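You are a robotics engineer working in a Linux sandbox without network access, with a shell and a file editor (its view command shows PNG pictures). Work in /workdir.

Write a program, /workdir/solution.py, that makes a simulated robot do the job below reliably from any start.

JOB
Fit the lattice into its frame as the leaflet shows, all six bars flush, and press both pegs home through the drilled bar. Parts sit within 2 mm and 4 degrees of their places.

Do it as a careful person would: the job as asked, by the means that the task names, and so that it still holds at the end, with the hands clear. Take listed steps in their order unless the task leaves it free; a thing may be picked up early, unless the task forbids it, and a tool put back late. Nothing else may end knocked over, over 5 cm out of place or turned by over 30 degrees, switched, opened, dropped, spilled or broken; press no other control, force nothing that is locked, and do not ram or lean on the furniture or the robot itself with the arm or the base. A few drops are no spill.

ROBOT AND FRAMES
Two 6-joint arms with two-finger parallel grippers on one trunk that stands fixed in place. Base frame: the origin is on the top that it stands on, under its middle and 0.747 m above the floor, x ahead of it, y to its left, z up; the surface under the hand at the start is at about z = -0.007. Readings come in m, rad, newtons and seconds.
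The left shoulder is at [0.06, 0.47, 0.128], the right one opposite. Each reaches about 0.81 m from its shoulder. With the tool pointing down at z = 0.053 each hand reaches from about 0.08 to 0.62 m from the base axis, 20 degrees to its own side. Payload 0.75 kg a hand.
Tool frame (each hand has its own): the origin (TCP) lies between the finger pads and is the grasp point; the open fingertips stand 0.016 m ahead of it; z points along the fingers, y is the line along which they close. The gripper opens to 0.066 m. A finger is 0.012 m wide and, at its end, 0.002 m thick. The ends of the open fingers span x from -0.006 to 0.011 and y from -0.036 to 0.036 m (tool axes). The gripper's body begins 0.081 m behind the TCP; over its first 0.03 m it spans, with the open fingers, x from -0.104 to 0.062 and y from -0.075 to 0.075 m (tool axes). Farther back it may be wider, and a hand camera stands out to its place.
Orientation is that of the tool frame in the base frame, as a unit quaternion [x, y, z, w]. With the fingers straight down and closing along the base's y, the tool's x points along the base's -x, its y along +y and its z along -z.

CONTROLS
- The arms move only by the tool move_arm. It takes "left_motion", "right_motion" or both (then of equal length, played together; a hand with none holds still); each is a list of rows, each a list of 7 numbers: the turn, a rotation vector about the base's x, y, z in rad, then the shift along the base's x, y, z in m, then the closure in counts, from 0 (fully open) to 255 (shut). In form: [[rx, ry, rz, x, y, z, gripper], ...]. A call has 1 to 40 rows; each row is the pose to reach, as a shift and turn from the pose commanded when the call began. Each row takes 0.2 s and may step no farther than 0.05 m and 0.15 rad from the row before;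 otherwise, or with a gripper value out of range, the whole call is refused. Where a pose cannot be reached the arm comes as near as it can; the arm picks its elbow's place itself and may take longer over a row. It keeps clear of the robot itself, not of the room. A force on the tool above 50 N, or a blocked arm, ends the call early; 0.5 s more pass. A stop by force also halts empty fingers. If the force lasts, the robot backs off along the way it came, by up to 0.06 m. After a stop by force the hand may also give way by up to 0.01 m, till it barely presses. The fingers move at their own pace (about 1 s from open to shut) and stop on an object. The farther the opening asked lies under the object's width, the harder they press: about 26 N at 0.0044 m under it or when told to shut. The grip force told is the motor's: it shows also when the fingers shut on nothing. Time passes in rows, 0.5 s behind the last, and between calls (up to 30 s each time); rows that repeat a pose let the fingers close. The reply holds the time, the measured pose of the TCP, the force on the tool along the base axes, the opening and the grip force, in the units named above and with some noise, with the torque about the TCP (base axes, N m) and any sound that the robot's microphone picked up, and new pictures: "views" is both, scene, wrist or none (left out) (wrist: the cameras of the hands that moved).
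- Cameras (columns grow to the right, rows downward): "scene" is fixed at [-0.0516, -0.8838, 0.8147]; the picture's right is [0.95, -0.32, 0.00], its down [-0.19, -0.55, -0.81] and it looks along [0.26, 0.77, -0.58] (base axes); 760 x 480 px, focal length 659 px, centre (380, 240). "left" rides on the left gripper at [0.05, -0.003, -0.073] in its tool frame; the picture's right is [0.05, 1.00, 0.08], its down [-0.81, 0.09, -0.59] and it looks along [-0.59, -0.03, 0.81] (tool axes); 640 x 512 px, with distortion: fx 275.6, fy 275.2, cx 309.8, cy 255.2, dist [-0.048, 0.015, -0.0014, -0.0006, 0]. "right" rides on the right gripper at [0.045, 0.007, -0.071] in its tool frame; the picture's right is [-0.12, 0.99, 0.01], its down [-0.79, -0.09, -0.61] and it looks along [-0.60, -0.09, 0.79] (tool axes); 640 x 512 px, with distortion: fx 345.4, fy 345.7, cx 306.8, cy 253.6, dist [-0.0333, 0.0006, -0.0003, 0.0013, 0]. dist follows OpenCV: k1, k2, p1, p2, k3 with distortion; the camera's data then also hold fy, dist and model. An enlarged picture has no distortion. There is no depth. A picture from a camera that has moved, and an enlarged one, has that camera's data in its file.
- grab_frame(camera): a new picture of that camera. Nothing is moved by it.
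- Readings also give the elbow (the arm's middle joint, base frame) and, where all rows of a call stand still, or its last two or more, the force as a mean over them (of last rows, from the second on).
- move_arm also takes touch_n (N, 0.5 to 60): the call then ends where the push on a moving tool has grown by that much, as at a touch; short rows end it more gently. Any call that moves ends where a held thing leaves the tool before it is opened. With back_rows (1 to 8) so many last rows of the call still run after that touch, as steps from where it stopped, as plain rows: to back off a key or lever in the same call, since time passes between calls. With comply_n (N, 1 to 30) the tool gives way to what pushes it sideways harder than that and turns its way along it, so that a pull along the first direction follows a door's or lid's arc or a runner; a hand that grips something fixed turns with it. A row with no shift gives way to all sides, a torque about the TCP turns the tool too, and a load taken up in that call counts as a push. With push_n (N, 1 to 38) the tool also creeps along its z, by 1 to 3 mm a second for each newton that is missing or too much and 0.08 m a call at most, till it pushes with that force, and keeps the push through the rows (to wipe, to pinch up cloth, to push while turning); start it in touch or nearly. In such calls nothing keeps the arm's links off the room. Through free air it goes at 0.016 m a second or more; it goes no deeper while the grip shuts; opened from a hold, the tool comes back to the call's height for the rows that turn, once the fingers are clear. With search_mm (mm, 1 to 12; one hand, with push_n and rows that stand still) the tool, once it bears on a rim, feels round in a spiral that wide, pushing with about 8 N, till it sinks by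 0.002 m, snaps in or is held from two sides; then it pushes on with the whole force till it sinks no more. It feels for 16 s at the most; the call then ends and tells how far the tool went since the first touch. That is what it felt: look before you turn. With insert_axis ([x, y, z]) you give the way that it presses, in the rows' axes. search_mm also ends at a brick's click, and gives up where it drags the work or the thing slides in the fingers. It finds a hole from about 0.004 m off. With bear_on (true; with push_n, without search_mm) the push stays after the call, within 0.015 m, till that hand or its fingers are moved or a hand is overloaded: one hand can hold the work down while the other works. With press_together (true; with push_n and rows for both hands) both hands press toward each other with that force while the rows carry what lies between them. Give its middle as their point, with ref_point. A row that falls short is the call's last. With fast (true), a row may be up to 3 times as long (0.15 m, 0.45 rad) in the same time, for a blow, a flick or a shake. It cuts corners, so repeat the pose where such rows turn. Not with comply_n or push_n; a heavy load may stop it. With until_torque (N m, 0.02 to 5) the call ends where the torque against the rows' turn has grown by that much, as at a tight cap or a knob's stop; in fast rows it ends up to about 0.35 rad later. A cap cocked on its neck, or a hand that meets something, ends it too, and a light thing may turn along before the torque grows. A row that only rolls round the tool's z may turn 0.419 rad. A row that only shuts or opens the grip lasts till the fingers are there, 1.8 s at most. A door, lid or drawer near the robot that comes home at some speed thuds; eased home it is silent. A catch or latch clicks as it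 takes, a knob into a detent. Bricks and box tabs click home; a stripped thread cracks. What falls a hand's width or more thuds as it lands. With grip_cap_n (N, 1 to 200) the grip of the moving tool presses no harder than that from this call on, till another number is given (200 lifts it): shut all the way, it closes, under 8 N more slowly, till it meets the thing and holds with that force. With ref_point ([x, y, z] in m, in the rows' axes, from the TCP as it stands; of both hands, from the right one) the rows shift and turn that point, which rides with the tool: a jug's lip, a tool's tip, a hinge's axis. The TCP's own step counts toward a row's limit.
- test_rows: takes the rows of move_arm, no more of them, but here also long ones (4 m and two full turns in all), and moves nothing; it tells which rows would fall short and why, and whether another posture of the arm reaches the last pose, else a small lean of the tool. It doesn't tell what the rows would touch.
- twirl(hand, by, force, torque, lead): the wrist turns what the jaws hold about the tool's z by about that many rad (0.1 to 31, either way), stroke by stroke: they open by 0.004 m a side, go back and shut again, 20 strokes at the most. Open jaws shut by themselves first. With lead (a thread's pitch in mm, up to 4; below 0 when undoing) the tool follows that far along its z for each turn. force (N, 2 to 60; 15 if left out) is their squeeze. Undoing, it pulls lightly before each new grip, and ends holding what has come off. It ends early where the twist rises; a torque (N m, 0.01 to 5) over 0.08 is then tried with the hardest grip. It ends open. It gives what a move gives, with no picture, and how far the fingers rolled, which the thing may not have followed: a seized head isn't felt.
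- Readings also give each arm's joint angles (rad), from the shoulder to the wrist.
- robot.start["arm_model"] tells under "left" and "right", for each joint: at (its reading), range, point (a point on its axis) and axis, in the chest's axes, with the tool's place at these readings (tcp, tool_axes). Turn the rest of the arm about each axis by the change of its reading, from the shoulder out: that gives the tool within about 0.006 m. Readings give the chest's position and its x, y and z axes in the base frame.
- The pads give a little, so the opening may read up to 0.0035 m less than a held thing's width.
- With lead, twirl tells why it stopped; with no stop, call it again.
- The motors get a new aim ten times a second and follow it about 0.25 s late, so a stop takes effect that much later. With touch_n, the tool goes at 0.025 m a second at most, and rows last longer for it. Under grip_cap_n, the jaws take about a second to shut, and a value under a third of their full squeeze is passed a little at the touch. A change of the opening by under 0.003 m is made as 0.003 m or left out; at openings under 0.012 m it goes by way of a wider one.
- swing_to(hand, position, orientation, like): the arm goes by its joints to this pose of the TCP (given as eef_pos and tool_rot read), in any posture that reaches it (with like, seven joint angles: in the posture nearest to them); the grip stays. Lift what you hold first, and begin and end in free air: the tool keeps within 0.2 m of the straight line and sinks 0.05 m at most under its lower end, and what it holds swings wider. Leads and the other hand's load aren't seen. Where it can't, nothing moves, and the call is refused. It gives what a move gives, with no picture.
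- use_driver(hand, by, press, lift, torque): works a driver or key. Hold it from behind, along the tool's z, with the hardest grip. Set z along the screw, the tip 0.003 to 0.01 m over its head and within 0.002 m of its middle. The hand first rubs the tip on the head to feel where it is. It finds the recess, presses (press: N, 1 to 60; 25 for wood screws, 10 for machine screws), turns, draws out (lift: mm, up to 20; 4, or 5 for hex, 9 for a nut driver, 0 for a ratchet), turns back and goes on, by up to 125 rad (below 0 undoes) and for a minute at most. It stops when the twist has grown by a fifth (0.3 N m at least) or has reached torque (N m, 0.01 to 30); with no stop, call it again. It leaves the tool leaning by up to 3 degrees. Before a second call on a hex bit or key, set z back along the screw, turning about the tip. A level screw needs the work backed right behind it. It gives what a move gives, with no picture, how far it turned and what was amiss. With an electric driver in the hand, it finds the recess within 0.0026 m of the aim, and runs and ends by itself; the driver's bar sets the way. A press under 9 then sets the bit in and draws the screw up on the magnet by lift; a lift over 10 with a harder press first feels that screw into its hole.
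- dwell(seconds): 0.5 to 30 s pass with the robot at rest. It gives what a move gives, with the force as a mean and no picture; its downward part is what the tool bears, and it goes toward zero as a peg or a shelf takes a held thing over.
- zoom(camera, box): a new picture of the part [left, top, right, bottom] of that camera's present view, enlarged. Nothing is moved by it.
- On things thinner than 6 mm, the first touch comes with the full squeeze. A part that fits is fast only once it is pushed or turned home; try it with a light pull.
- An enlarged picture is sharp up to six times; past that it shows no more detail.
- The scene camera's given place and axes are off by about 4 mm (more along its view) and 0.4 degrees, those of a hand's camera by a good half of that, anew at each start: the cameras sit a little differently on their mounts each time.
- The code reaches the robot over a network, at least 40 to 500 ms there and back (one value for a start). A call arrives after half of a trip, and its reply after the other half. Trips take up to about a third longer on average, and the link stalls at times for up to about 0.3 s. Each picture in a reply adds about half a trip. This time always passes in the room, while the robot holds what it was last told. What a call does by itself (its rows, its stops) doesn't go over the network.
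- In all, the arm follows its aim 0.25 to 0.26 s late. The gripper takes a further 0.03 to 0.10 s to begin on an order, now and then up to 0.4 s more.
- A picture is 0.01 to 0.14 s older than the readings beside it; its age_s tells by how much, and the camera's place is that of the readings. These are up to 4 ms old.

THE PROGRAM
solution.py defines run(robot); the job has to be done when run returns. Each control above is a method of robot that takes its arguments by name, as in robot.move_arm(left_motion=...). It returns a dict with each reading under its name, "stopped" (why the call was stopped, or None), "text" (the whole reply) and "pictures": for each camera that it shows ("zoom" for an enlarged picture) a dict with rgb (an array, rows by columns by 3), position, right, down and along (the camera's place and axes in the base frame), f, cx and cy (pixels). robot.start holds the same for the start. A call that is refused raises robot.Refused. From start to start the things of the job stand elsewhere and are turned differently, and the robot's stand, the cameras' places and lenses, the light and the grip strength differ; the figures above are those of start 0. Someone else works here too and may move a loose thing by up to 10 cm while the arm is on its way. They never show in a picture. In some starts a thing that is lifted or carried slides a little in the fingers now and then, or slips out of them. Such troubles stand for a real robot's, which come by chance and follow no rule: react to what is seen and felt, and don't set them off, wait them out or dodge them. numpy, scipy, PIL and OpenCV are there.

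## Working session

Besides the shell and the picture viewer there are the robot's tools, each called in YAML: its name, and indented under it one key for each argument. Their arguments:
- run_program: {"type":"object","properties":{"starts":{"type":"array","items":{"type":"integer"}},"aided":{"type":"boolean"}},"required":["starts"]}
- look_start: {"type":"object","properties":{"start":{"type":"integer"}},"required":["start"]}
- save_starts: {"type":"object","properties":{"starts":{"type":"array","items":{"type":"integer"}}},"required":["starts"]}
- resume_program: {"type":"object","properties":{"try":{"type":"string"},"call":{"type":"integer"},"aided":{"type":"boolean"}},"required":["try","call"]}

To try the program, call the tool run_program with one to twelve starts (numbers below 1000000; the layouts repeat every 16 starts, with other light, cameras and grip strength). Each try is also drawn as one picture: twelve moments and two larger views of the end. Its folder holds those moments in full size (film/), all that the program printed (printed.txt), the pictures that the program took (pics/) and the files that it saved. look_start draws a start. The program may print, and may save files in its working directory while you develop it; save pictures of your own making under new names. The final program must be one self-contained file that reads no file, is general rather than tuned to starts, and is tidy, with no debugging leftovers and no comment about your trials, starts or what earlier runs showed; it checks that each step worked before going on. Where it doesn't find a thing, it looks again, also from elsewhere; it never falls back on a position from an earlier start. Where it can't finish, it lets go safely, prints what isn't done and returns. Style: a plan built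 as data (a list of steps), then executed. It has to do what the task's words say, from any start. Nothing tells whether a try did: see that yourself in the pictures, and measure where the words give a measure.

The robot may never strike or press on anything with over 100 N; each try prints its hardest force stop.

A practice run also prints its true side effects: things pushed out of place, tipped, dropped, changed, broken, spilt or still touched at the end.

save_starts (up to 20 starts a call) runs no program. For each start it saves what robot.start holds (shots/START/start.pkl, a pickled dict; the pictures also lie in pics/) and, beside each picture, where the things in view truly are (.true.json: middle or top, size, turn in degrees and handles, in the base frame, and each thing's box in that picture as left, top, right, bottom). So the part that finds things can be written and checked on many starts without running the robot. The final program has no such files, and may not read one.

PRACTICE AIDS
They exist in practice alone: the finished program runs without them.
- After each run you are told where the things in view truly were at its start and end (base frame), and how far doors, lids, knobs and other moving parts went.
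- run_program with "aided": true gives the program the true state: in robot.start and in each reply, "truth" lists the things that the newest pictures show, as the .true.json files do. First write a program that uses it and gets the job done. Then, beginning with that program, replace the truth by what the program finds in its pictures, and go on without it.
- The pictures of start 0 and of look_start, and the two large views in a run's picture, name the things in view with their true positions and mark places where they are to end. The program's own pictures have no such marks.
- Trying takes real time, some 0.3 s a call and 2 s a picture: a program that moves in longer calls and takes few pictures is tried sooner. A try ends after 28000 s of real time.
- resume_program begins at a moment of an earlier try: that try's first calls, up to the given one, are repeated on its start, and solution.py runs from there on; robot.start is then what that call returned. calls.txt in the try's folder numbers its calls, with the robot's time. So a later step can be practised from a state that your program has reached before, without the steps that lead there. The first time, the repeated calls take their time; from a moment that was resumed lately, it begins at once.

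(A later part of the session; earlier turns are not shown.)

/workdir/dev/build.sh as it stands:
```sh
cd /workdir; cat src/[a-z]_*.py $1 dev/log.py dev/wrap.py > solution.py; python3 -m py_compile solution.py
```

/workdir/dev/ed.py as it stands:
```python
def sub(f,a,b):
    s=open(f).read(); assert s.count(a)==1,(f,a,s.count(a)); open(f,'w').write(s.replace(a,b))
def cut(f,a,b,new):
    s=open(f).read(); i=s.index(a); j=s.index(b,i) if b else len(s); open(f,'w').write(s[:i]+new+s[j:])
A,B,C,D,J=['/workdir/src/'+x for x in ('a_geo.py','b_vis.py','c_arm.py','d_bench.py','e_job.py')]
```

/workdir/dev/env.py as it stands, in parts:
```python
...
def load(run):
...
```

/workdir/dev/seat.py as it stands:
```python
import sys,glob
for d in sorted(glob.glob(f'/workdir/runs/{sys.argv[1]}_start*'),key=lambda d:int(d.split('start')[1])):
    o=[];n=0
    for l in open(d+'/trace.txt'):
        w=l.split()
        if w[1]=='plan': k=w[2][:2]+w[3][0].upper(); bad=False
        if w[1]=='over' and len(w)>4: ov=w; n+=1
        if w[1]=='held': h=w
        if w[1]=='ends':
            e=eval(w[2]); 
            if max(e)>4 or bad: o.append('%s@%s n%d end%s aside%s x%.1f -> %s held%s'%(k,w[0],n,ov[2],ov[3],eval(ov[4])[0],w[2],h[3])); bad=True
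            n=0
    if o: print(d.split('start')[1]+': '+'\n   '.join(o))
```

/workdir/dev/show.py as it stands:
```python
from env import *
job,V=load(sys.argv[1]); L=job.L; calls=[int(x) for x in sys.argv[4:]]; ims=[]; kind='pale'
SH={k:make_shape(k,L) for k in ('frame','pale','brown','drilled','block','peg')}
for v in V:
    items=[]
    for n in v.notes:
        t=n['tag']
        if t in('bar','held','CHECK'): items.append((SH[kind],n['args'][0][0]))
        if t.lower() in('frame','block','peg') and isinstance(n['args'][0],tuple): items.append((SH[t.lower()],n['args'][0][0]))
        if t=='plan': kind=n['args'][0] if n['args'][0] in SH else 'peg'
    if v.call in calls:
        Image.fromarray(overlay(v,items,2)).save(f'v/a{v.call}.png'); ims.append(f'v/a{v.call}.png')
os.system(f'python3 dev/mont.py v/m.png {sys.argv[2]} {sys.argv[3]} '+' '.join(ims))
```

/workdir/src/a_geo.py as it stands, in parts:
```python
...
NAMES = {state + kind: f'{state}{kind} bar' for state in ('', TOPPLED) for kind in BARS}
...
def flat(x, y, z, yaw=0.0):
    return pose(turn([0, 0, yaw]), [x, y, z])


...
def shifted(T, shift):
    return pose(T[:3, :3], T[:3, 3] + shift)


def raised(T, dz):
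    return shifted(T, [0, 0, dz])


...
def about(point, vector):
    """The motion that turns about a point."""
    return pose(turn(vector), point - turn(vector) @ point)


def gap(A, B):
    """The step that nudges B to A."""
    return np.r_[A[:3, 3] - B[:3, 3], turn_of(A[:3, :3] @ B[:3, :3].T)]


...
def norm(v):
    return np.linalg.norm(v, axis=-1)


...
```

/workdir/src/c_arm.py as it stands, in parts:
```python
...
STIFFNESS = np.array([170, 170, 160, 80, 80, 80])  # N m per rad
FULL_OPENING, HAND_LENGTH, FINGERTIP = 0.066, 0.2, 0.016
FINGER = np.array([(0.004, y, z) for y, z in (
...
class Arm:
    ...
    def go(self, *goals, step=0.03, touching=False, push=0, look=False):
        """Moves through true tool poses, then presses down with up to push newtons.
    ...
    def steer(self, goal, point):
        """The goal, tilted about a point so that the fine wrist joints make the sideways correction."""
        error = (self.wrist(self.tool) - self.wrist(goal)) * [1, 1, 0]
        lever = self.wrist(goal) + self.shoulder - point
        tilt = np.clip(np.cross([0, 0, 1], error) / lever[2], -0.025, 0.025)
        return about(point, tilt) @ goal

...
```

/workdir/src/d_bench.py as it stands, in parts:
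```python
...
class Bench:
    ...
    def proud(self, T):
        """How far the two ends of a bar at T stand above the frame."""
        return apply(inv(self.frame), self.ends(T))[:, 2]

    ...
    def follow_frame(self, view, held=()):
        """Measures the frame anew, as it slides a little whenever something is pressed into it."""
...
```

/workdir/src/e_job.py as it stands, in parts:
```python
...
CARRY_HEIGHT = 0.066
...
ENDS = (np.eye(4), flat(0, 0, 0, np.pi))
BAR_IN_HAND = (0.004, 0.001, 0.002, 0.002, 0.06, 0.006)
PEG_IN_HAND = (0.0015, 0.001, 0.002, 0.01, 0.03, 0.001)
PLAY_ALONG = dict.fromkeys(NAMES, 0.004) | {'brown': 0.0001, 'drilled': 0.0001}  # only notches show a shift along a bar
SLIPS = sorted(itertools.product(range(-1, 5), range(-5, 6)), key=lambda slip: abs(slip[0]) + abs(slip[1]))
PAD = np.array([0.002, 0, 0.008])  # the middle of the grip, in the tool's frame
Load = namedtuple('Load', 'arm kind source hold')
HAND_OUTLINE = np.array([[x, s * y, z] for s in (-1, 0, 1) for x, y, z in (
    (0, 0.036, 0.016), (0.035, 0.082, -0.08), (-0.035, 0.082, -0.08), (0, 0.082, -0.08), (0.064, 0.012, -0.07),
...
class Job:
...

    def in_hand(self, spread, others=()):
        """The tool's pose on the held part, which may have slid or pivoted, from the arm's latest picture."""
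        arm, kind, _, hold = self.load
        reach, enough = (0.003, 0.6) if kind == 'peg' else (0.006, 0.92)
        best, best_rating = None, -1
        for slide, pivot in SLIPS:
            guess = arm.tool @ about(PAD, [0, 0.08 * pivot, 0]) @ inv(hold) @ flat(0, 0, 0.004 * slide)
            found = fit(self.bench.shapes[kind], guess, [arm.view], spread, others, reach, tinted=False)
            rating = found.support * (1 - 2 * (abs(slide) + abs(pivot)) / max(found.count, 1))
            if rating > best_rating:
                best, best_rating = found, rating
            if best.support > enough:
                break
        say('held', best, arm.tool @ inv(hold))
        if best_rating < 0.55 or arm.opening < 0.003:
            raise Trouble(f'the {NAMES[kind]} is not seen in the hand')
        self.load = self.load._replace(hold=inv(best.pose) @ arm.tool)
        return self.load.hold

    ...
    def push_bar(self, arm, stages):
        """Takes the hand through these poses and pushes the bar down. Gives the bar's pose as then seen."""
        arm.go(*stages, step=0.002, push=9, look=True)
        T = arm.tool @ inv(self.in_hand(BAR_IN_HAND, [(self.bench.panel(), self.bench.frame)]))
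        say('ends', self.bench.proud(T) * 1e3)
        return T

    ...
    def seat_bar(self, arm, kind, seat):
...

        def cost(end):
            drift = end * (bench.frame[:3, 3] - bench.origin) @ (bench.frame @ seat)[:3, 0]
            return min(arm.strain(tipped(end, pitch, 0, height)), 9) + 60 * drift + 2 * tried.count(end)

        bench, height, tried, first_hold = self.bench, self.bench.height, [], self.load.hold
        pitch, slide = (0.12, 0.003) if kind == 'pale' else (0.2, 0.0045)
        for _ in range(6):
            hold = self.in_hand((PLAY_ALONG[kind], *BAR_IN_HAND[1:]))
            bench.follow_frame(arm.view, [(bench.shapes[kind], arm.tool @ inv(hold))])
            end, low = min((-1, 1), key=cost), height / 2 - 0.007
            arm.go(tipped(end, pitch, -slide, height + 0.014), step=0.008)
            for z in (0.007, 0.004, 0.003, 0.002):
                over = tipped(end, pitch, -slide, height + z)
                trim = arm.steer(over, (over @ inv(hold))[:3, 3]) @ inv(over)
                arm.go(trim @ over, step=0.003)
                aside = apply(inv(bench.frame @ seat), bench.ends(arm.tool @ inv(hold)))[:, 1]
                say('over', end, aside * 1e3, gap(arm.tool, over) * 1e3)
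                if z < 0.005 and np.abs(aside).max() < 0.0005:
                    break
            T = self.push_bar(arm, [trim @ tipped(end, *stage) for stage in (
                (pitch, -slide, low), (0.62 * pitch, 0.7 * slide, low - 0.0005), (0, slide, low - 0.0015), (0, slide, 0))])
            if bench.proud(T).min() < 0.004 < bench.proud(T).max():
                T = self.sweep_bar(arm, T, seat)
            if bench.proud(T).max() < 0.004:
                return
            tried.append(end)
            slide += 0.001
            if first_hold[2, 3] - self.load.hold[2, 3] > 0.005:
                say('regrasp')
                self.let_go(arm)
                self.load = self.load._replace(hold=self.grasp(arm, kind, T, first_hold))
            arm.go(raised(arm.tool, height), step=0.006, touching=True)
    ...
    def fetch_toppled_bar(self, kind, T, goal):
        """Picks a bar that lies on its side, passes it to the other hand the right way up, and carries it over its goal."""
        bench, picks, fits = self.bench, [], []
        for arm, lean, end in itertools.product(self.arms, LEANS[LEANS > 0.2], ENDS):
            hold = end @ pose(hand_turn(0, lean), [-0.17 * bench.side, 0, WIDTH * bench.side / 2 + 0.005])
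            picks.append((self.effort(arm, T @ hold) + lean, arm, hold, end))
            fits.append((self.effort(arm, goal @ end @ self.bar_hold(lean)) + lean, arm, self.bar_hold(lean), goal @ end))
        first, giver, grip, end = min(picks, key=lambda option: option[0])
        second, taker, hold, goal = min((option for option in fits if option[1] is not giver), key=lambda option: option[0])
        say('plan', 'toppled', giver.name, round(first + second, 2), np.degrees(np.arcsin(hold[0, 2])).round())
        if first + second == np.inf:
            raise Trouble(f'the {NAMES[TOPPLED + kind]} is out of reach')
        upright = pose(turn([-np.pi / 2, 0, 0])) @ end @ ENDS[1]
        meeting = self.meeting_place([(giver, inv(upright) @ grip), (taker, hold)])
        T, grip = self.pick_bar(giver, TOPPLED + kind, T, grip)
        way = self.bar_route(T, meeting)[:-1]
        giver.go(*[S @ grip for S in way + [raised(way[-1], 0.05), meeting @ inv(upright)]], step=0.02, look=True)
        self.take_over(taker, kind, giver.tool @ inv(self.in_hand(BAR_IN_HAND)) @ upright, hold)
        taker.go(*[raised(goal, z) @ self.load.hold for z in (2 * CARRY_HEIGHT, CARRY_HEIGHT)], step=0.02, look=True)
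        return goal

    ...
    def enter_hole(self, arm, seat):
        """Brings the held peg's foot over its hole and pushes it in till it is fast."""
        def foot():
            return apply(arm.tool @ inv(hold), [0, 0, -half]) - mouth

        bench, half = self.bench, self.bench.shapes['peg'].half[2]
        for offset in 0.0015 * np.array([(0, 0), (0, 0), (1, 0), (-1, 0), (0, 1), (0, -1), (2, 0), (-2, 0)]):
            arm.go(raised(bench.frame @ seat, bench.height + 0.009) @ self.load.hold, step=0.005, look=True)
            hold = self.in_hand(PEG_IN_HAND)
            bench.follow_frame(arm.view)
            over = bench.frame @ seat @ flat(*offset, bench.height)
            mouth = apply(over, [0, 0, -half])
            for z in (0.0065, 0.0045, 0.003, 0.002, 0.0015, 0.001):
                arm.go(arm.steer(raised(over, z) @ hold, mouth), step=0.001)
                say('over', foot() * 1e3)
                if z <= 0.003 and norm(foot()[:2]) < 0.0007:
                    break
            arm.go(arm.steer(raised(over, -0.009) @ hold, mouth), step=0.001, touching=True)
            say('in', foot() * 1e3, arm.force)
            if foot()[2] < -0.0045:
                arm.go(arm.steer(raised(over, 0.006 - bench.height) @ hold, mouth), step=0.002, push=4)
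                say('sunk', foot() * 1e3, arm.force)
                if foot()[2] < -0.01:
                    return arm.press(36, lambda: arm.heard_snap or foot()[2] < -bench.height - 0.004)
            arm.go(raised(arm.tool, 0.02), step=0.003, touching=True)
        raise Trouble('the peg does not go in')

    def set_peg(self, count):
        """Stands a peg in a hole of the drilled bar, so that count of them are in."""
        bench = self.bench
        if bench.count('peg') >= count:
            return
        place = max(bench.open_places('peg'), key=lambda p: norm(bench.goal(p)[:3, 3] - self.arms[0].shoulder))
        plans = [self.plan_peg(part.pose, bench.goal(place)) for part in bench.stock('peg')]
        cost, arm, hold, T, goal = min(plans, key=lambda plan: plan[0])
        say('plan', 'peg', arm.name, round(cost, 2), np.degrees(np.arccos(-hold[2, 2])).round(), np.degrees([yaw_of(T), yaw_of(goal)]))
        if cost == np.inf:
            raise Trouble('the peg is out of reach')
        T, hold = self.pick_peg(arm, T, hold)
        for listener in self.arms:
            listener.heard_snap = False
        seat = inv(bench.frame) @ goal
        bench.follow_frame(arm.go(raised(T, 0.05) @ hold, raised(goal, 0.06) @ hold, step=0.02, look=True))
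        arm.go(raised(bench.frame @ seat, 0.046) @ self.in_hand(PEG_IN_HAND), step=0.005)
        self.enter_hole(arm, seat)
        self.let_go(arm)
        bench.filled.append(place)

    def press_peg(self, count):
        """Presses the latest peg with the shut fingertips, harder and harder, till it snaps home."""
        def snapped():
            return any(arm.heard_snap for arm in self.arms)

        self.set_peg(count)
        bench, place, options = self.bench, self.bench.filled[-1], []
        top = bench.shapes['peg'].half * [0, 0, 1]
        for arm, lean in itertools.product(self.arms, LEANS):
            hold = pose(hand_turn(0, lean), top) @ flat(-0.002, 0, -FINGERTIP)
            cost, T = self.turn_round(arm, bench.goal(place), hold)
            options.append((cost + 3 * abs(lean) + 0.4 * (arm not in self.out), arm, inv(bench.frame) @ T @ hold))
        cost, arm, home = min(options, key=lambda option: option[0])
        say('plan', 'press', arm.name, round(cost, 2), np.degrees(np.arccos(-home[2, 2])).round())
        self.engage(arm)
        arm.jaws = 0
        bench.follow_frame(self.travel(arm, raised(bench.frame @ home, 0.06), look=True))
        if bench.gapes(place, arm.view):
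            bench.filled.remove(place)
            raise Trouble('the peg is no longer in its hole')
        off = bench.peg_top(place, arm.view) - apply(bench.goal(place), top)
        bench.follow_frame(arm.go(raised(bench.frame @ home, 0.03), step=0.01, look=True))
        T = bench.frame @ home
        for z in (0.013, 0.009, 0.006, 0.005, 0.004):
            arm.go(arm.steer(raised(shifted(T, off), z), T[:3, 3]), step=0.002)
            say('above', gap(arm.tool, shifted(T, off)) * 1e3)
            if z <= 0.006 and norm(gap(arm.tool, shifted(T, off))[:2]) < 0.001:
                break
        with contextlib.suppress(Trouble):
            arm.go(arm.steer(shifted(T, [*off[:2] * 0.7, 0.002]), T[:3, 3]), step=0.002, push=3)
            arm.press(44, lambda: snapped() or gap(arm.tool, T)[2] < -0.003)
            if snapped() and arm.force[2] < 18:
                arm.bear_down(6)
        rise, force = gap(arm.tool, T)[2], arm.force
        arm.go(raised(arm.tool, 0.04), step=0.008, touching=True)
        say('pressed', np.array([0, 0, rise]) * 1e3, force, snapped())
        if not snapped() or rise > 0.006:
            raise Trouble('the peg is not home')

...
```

```bash
cd /workdir && PYTHONPATH=dev python3 - <<'E'
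from ed import *
sub(J,"PEG_IN_HAND = (0.0015, 0.001, 0.002, 0.01, 0.03, 0.001)","PEG_IN_HAND = (0.0015, 0.0015, 0.002, 0.04, 0.03, 0.001)")
sub(J,"PAD = np.array([0.002, 0, 0.008])  # the middle of the grip, in the tool's frame\n","PAD, PAD_TIP = np.array([[0.002, 0, 0.008], [0.002, 0, 0.016]])  # where a bar and a peg are held, in the tool's frame\n")
sub(J,'''    def in_hand(self, spread, others=()):
        """The tool's pose on the held part, which may have slid or pivoted, from the arm's latest picture."""''','''    def in_hand(self, spread, others=(), enough=0.92):
        """The tool's pose on the held part, from the arm's latest picture.

        The part may have slid or pivoted: ever larger slips are tried, till one has enough support.
        """''')
sub(J,"reach, enough = (0.003, 0.6) if kind == 'peg' else (0.006, 0.92)","reach, pad = (0.003, PAD_TIP) if kind == 'peg' else (0.006, PAD)")
sub(J,"about(PAD, [0, 0.08","about(pad, [0, 0.08")
sub(J,'''        for offset in 0.0015 * np.array([(0, 0), (0, 0), (1, 0), (-1, 0), (0, 1), (0, -1), (2, 0), (-2, 0)]):
            arm.go(raised(bench.frame @ seat, bench.height + 0.009) @ self.load.hold, step=0.005, look=True)
            hold = self.in_hand(PEG_IN_HAND)
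''','''        offsets = 0.0015 * np.array([(0, 0), (0, 0), (1, 0), (-1, 0), (0, 1), (0, -1), (2, 0), (-2, 0)])
        for misses, offset in enumerate(offsets):
            arm.go(raised(bench.frame @ seat, bench.height + 0.02) @ self.load.hold, step=0.005, look=True)
            hold = self.in_hand(PEG_IN_HAND, enough=0.92 if misses else 0.6)
''')
sub(J,"for z in (0.0065, 0.0045, 0.003, 0.002, 0.0015, 0.001):\n                arm.go(arm.steer(raised(over, z) @ hold, mouth), step=0.001)",
      "for z in (0.008, 0.005, 0.003, 0.002, 0.0015, 0.001):\n                arm.go(arm.steer(raised(over, z) @ hold, mouth), step=0.0015)")
sub(J,'''        bench.follow_frame(arm.go(raised(T, 0.05) @ hold, raised(goal, 0.06) @ hold, step=0.02, look=True))
        arm.go(raised(bench.frame @ seat, 0.046) @ self.in_hand(PEG_IN_HAND), step=0.005)
''','''        bench.follow_frame(arm.go(raised(T, 0.05) @ hold, raised(goal, CARRY_HEIGHT) @ hold, step=0.02, look=True))
        self.in_hand(PEG_IN_HAND, enough=0.6)
''')
sub(J,"arm.go(arm.steer(raised(over, -0.009) @ hold, mouth), step=0.001, touching=True)","arm.go(arm.steer(raised(over, -0.008) @ hold, mouth), step=0.001, touching=True)")
sub(J,"if foot()[2] < -0.0045:","if foot()[2] < -0.004:")
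E
sh dev/build.sh; grep -h -E "^[0-9]+ in " runs/02[058]*/trace.txt | sed 's/.*in \[\([^]]*\)\].*/\1/' | cut -d, -f3 | sort -n | tr '\n' ' '; python3 dev/seat.py 028 | cut -c1-110
```

```text
-11.9 -11.5 -11.2 -11.2 -10.8 -10.8 -10.8 -10.5 -10.4 -10.2 -10.1 -10.1 -10. -10. -10. -9.9 -9.8 -9.8 -9.7 -9.6 -9.6 -9.6 -9.6 -9.5 -9.5 -9.5 -9.5 -9.4 -9.4 -9.4 -9.3 -9.3 -9.2 -9.1 -9.1 -9. -9. -9. -8.9 -8.9 -8.9 -8.8 -8.8 -8.7 -8.7 -8.7 -8.6 -8.6 -8.6 -8.4 -8.4 -8.3 -8.3 -8. -8. -8. -7.8 -7.7 -6.8 -5.1 -2. -1.6 -1.6 -1.5 -1.36 -1.1 -0.8 -0.1 -0. 0.4 5: paL@49 n4 end-1 aside[-0.73,-0.81] x-0.6 -> [0.7,12.9] held[-0.,-0.3,1.4,-0.,-48.9,-11.1]
   paL@50 n0 end-1 aside[-0.73,-0.81] x-0.6 -> [0.42,0.27] held[0.,0.1,0.3,-0.1,-7.2,5.7]
   brL@84 n2 end-1 aside[0.02,-0.09] x-0.4 -> [21.3,22.6] held[2.,0.3,0.2,-0.1,18.3,1.9]
   brL@93 n4 end1 aside[-0.04,0.87] x-0.2 -> [-1.4,-0.54] held[1.5,-0.2,0.7,-0.,-20.7,-1.]
   brR@112 n4 end1 aside[0.4,-1.38] x-0.1 -> [-2.3,4.1] held[4.4,-0.1,0.1,-0.,-16.6,-0.6]
   brR@113 n0 end1 aside[0.4,-1.38] x-0.1 -> [-6.7,4.4] held[2.9,-0.9,-1.1,0.1,-50.2,-11.8]
   brR@122 n4 end-1 aside[-1.14,-0.35] x-0.3 -> [10.5,11.4] held[0.4,0.1,1.,-0.1,0.9,-2.3]
   brR@131 n4 end-1 aside[0.65,0.42] x0.2 -> [11.1,9.6] held[-3.1,-0.1,0.1,-0.,4.2,-3.]
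   brR@139 n3 end1 aside[-0.08,0.42] x-1.2 -> [-3.1,3.] held[3.7,0.1,0.4,-0.,-24.5,4.8]
28: paL@32 n2 end-1 aside[-0.03,0.26] x-0.4 -> [0.5,13.1] held[-0.1,0.1,1.5,0.,-48.7,4.4]
   paL@33 n0 end-1 aside[-0.03,0.26] x-0.4 -> [0.36,0.66] held[0.,-0.1,0.1,0.1,0.7,-1.1]
33: paL@34 n4 end-1 aside[-0.32,0.37] x-0.4 -> [0.2,13.] held[-0.,0.1,1.,-0.1,-42.1,3.1]
   paL@35 n0 end-1 aside[-0.32,0.37] x-0.4 -> [0.09,-0.03] held[-0.,-0.3,0.2,0.1,2.6,-6.6]
   paR@67 n3 end1 aside[0.13,0.22] x-0.2 -> [12.5,0.2] held[0.,-0.,-1.6,0.1,60.,0.8]
   paR@68 n0 end1 aside[0.13,0.22] x-0.2 -> [0.16,0.21] held[-0.1,-0.1,0.5,0.,-1.5,-4.8]
35: brR@105 n4 end-1 aside[0.32,0.34] x-0.2 -> [12.1,10.6] held[-3.1,0.1,15.1,-0.,14.9,-1.2]
   brR@120 n3 end1 aside[0.12,-0.29] x-0.0 -> [-1.2,-2.1] held[-0.2,-0.1,1.1,0.,-5.,-1.3]
```

```bash
cd /workdir && python3 - <<'E'
import pickle,numpy as np
Lg=[x for x in pickle.load(open('runs/028_start5/log.pkl','rb')) if x[0]!='note']
for k,a in ((83,'left'),(84,'left'),(111,'right'),(112,'right'),(113,'right'),(121,'right'),(122,'right'),(130,'right'),(131,'right'),(138,'right'),(139,'right')):
    o=Lg[k][2]; t=o['truth']; t=t if isinstance(t,list) else t['things']
    fr=[x for x in t if x['name']=='lattice frame'][0]
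    b=min([x for x in t if x['name'].startswith('brown')],key=lambda x:np.linalg.norm(np.array(x['centre'])-o[a+'_eef_pos']))
    d=(np.array(b['centre'])-fr['centre'])*1e3; y=np.radians(fr['yaw']); R=np.array([[np.cos(y),np.sin(y),0],[-np.sin(y),np.cos(y),0],[0,0,1]])
    print(k,fr['centre'],fr['yaw'],(R@d).round(1),b['yaw'],b['tilt'],o[a+'_ft_force'])
E
grep -h " ends " runs/0{19,20,25,28}*/trace.txt | sed 's/.*\[\(.*\)\]/\1/' | awk -F, '{m=($1>$2)?$1:$2; printf "%d\n", m+100.5}' | sort -n | uniq -c | awk '{printf "%d:%d ", $2-100,$1}'; grep -E "plan" runs/028_start5/trace.txt
```

```text
83 [0.324, -0.032, 0.009] -16.0 [ 1.9 51.5 23. ] -15.0 2 [-6.9, 10.6, 12.9]
84 [0.324, -0.032, 0.009] -16.0 [ 3.1 50.8 23. ] -15.0 3 [0.7, -0.2, 29.9]
111 [0.327, -0.032, 0.009] -15.0 [ -0.1 -53.9   5. ] -15.0 1 [-2.0, -2.3, 0.6]
112 [0.327, -0.032, 0.009] -15.0 [ -0.1 -53.9   0. ] -15.0 0 [0.5, 0.0, 16.6]
113 [0.327, -0.035, 0.009] -17.0 [  0.6 -53.2   0. ] -17.0 0 [-0.9, -2.0, 15.8]
121 [0.327, -0.035, 0.009] -17.0 [-14.  -53.4  12. ] -17.0 0 [-1.1, -1.3, 11.7]
122 [0.327, -0.034, 0.009] -17.0 [-14.  -53.4  12. ] -17.0 0 [-2.8, -4.0, 28.4]
130 [0.327, -0.034, 0.009] -17.0 [-14.  -53.4  12. ] -17.0 0 [-4.9, -5.9, 9.3]
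131 [0.327, -0.034, 0.009] -17.0 [-14.  -53.4  12. ] -17.0 0 [-0.2, -1.1, 29.4]
138 [0.328, -0.034, 0.009] -17.0 [  0.6 -53.2   5. ] -16.0 1 [1.1, 1.4, 2.8]
139 [0.329, -0.034, 0.009] -16.0 [ -1.  -54.4   0. ] -16.0 0 [-0.2, 1.1, 14.3]
-1:15 0:143 1:72 2:2 3:4 4:2 5:1 9:1 11:9 12:5 13:14 23:1 20 plan pale left 0.73 0.0 [16.8,-105.2]
36 plan pale left 0.99 8.0 [-5.6,-104.9]
54 plan pale right 0.46 0.0 [-2.6,75.1]
71 plan brown left 0.15 0.0 [-4.5,-15.2]
97 plan brown right 0.2 0.0 [-13.2,-15.4]
143 plan drilled right 0.29 0.0 [1.1,-16.]
160 plan peg left 0.97 33.0 [8.2,-40.1]
185 plan press right 1.33 16.0
194 plan peg left 0.0 10.0 [-41.5,-70.9]
223 plan press left 0.0 0.0
```

```bash
cd /workdir && PYTHONPATH=dev python3 - <<'E'
from ed import *
cut(J,"BAR_IN_HAND = (","SLIPS = ",'''PLAY_ALONG = dict.fromkeys(NAMES, 0.004) | {'brown': 0.0001, 'drilled': 0.0001}  # only notches show a shift along a bar
IN_HAND = {kind: (play, 0.001, 0.002, 0.002, 0.06, 0.006) for kind, play in PLAY_ALONG.items()}
IN_HAND['peg'] = (0.0015, 0.0015, 0.002, 0.04, 0.03, 0.001)
SEATED = 0.0065  # an end of a held bar that stands no higher than this is in its notch
''')
sub(J,"def in_hand(self, spread, others=(), enough=0.92):","def in_hand(self, others=(), enough=0.92):")
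sub(J,"guess, [arm.view], spread, others, reach","guess, [arm.view], IN_HAND[kind], others, reach")
sub(J,"self.in_hand(BAR_IN_HAND, [(self","self.in_hand([(self")
sub(J,"self.in_hand((PLAY_ALONG[kind], *BAR_IN_HAND[1:]))","self.in_hand()")
sub(J,"self.in_hand(BAR_IN_HAND)","self.in_hand()")
sub(J,"self.in_hand(PEG_IN_HAND, enough=0.92","self.in_hand(enough=0.92")
sub(J,"self.in_hand(PEG_IN_HAND, enough=0.6)","self.in_hand(enough=0.6)")
sub(J,"if bench.proud(T).min() < 0.004 < bench.proud(T).max():","if bench.proud(T).min() < SEATED < bench.proud(T).max():")
sub(J,"if bench.proud(T).max() < 0.004:","if bench.proud(T).max() < SEATED:")
E
sh dev/build.sh; sed -n '/^112 /,/^140 /p' runs/028_start5/trace.txt | grep -v over | cut -c1-90; python3 dev/show.py runs/028_start5 2 640 112 113
```

```text
112 held 0.92/128 [4.4,-0.1,0.1,-0.,-16.6,-0.6]
112 ends [-2.3,4.1]
112 sweep 
113 held 0.92/128 [2.9,-0.9,-1.1,0.1,-50.2,-11.8]
113 ends [-6.7,4.4]
115 held 0.95/147 [0.,0.2,0.7,-0.1,26.1,-1.5]
115 frame 0.92/212 [2.2,-1.9,0.,0.3,0.7,-19.9]
122 held 0.95/136 [0.4,0.1,1.,-0.1,0.9,-2.3]
122 ends [10.5,11.4]
124 held 1.00/154 [-0.,0.1,-0.1,-0.,20.5,-0.7]
124 frame 0.90/391 [-0.3,0.,0.3,-0.5,0.1,2.6]
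131 held 1.00/140 [-3.1,-0.1,0.1,-0.,4.2,-3.]
131 ends [11.1,9.6]
133 held 1.00/140 [-0.,0.1,0.1,-0.,1.1,1.1]
133 frame 0.93/216 [0.5,0.8,-0.1,-0.7,0.4,-0.7]
139 held 0.93/126 [3.7,0.1,0.4,-0.,-24.5,4.8]
139 ends [-3.1,3.]
143 frame 0.91/731 [1.4,-0.4,-0.1,2.1,-0.7,5.6]
143 CHECK 0.93/75 [0.4,0.1,-1.7,-0.1,-5.4,-0.2]
143 plan drilled right 0.29 0.0 [1.1,-16.]
144 bar 1.00/222 [-0.4,0.1,0.1,0.6,-3.3,2.9]
144 holes 1.44
145 bar 0.99/148 [0.,1.,1.3,0.1,-2.8,3.]
147 grasp [0.6,0.7,1.3,-5.3,-1.4,-4.]
150 held 0.94/154 [-0.,0.2,-0.,-0.1,-1.8,1.1]
150 frame 0.88/385 [-0.3,-0.1,0.2,-0.4,0.9,1.6]
156 held 0.93/117 [0.3,-0.1,-0.5,0.,-0.8,-1.2]
156 ends [-1.1,0.3]
160 frame 0.92/726 [-1.2,0.6,-0.4,1.1,-2.,-13.2]
160 CHECK 0.88/103 [0.,-0.,-0.3,-0.,0.1,-0.2]
160 plan peg left 0.97 33.0 [8.2,-40.1]
162 block 1.00/82 [3.,-0.8,2.1,-0.3,-0.9,5.1]
162 peg 0.70/19 [0.3,0.1,0.1,-1.,1.7,-0.]
163 block 0.83/73 [3.4,1.3,0.9,-0.3,0.6,-4.5]
163 peg 0.67/18 [-0.,0.3,0.,-0.8,0.,0.]
165 grasp [3.1,-1.,-0.,1.9,3.1,-3.3]
166 grasp [0.2,0.8,0.3,0.1,-7.2,2.3]
169 frame 0.96/455 [1.9,-1.1,2.5,-6.3,-1.9,-0.]
169 held 0.97/39 [-0.,-0.4,1.8,-1.8,2.8,-0.]
171 held 0.95/38 [-0.2,0.,0.2,-0.9,-2.7,-0.]
171 frame 0.98/145 [0.1,0.5,-0.4,-0.3,-0.7,0.4]
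175 in [0.9,0.3,-10.] [3.6,-5.5,3.1]
176 sunk [1.,-0.7,-14.1] [-2.1,3.6,9.8]
177 bear 47.6 [-4.6,6.7,14.1]
178 bear 47.3 [3.1,-5.5,20.1]
179 bear 47.0 [3.2,-3.2,23.]
180 bear 46.0 [-1.2,1.2,23.3]
181 bear 45.3 [0.5,-0.3,28.4]
182 bear 41.8 [0.7,0.1,30.2]
185 plan press right 1.33 16.0
187 frame 0.99/87 [-2.5,0.3,-1.7,-0.2,0.3,-0.5]
187 dark 0.41
187 peg 0.87/13 [-0.5,0.9,0.3,-53.3,-27.5,-0.2]
188 frame 0.98/204 [-0.1,0.2,-0.3,2.1,-1.1,2.1]
189 above [1.,0.8,12.6,3.9,-1.9,-1.5]
190 above [0.1,0.3,10.,3.1,2.3,-1.6]
191 above [-0.6,0.1,6.4,0.8,4.,-1.5]
194 pressed [0.,0.,4.4] [-1.,0.2,18.9] True
194 plan peg left 0.0 10.0 [-41.5,-70.9]
196 block 1.00/82 [-3.4,-0.3,-0.7,0.5,-0.7,16.2]
196 peg 0.81/22 [-0.3,-0.5,-0.,-0.6,0.1,-0.2]
197 block 0.88/80 [1.4,-0.8,0.1,1.6,-1.6,-3.9]
197 peg 0.89/24 [0.2,0.7,0.2,-2.1,1.2,0.]
199 grasp [0.26,-0.37,1.04,0.05,-0.61,-1.86]
202 frame 0.95/299 [1.6,1.8,-0.5,2.8,-0.7,-0.7]
202 held 0.95/37 [0.7,-0.2,0.3,0.1,-6.2,0.]
204 held 1.00/39 [-0.4,-0.1,0.4,1.1,2.2,-0.]
204 frame 0.87/570 [0.2,0.2,0.2,0.3,2.4,0.]
210 in [0.6,-0.4,-10.2] [0.5,-1.5,3.5]
211 sunk [1.,-0.6,-15.1] [0.3,2.8,12.9]
212 bear 47.2 [-2.2,6.1,15.3]
213 bear 46.9 [0.8,0.6,20.4]
214 bear 46.3 [-0.6,2.4,21.]
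215 bear 45.8 [0.1,2.8,24.7]
216 bear 40.7 [3.5,-3.7,27.4]
217 bear 39.0 [1.8,-2.1,28.6]
218 bear 38.9 [1.9,-2.7,33.8]
219 bear 38.9 [1.4,-2.9,35.6]
220 bear 38.7 [2.,-5.4,41.7]
223 plan press left 0.0 0.0
224 frame 0.88/538 [-0.6,0.1,-0.1,1.8,-1.,0.2]
224 dark 0.2
224 peg 0.79/15 [0.2,0.1,4.3,4.5,-0.3,0.]
225 frame 0.87/500 [0.4,0.2,0.2,-0.5,0.,0.2]
226 above [1.3,0.7,12.1,3.2,-5.5,1.4]
227 above [0.9,0.4,7.3,6.4,2.3,2.8]
228 above [-1.,1.4,4.4,10.7,11.6,2.6]
229 above [-0.5,0.1,4.4,4.,9.1,-0.4]
231 bear 50.9 [-0.8,-0.6,15.6]
233 pressed [0.,0.,5.1] [-0.7,-0.9,23.7] True
234 frame 0.91/1616 [-0.8,-1.8,0.4,-1.6,-0.7,-1.5]
234 CHECK 0.92/141 [0.,-0.1,-0.3,-0.,2.9,0.1]
234 CHECK 0.98/153 [-0.,0.1,0.1,-0.1,1.4,0.1]
234 CHECK 0.98/80 [0.,-0.,-0.4,0.,0.8,-0.]
234 CHECK 1.00/119 [0.4,-0.2,-1.2,0.1,-1.,0.1]
234 CHECK 0.99/70 [0.4,-0.,-0.,-0.,1.4,-0.]
234 CHECK 0.95/97 [0.,-0.,-0.3,0.1,-2.,0.1]
236 DONE 
```

View /workdir/v/m.png

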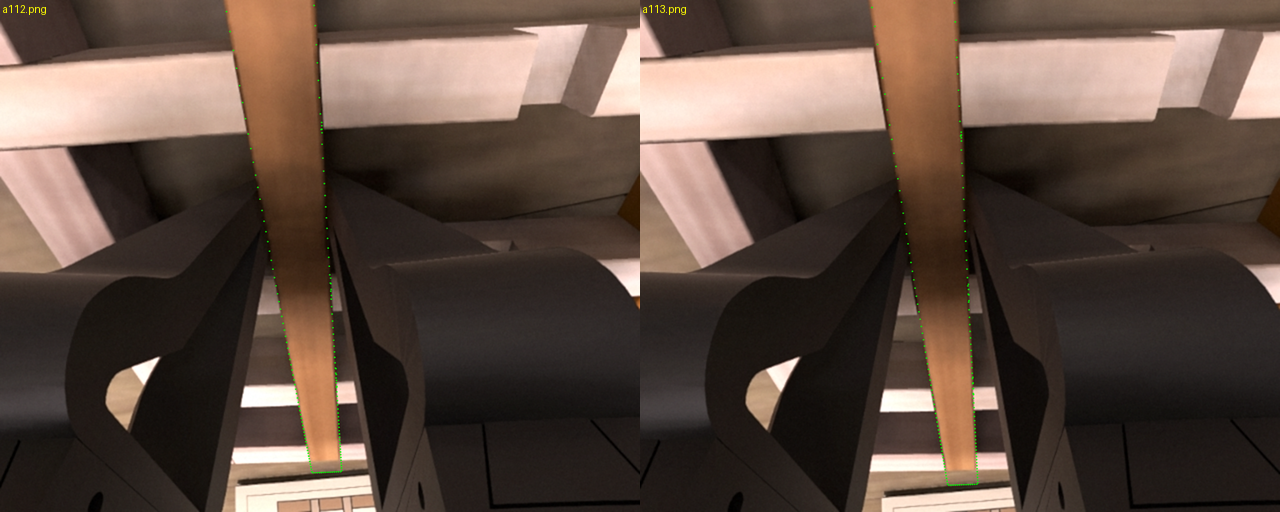

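```bash
cd /workdir && PYTHONPATH=dev python3 - <<'E'
from ed import *
sub(C,"FULL_OPENING, HAND_LENGTH, FINGERTIP = 0.066, 0.2, 0.016","FULL_OPENING, HAND_LENGTH, SHUT_FINGERTIP = 0.066, 0.2, 0.0185")
sub(J,"flat(-0.002, 0, -FINGERTIP)","flat(-0.002, 0, -SHUT_FINGERTIP)")
sub(J,"for z in (0.013, 0.009, 0.006, 0.005, 0.004):","for z in (0.012, 0.008, 0.005, 0.004, 0.003):")
sub(J,"if z <= 0.006 and norm(gap(arm.tool, shifted(T, off))[:2]) < 0.001:","if z <= 0.005 and norm(gap(arm.tool, shifted(T, off))[:2]) < 0.001:")
sub(J,"shifted(T, [*off[:2] * 0.7, 0.002])","shifted(T, off * [0.7, 0.7, 0])")
sub(J,"gap(arm.tool, T)[2] < -0.003)","gap(arm.tool, T)[2] < -0.005)")
sub(J,"rise > 0.006:","rise > 0.0055:")
E
grep -n FINGERTIP src/*.py | cut -c1-60; sh dev/build.sh; cp -r src dev/src_029
```

```text
src/c_arm.py:10:FULL_OPENING, HAND_LENGTH, SHUT_FINGERTIP = 
src/e_job.py:482:            hold = pose(hand_turn(0, lean),
```

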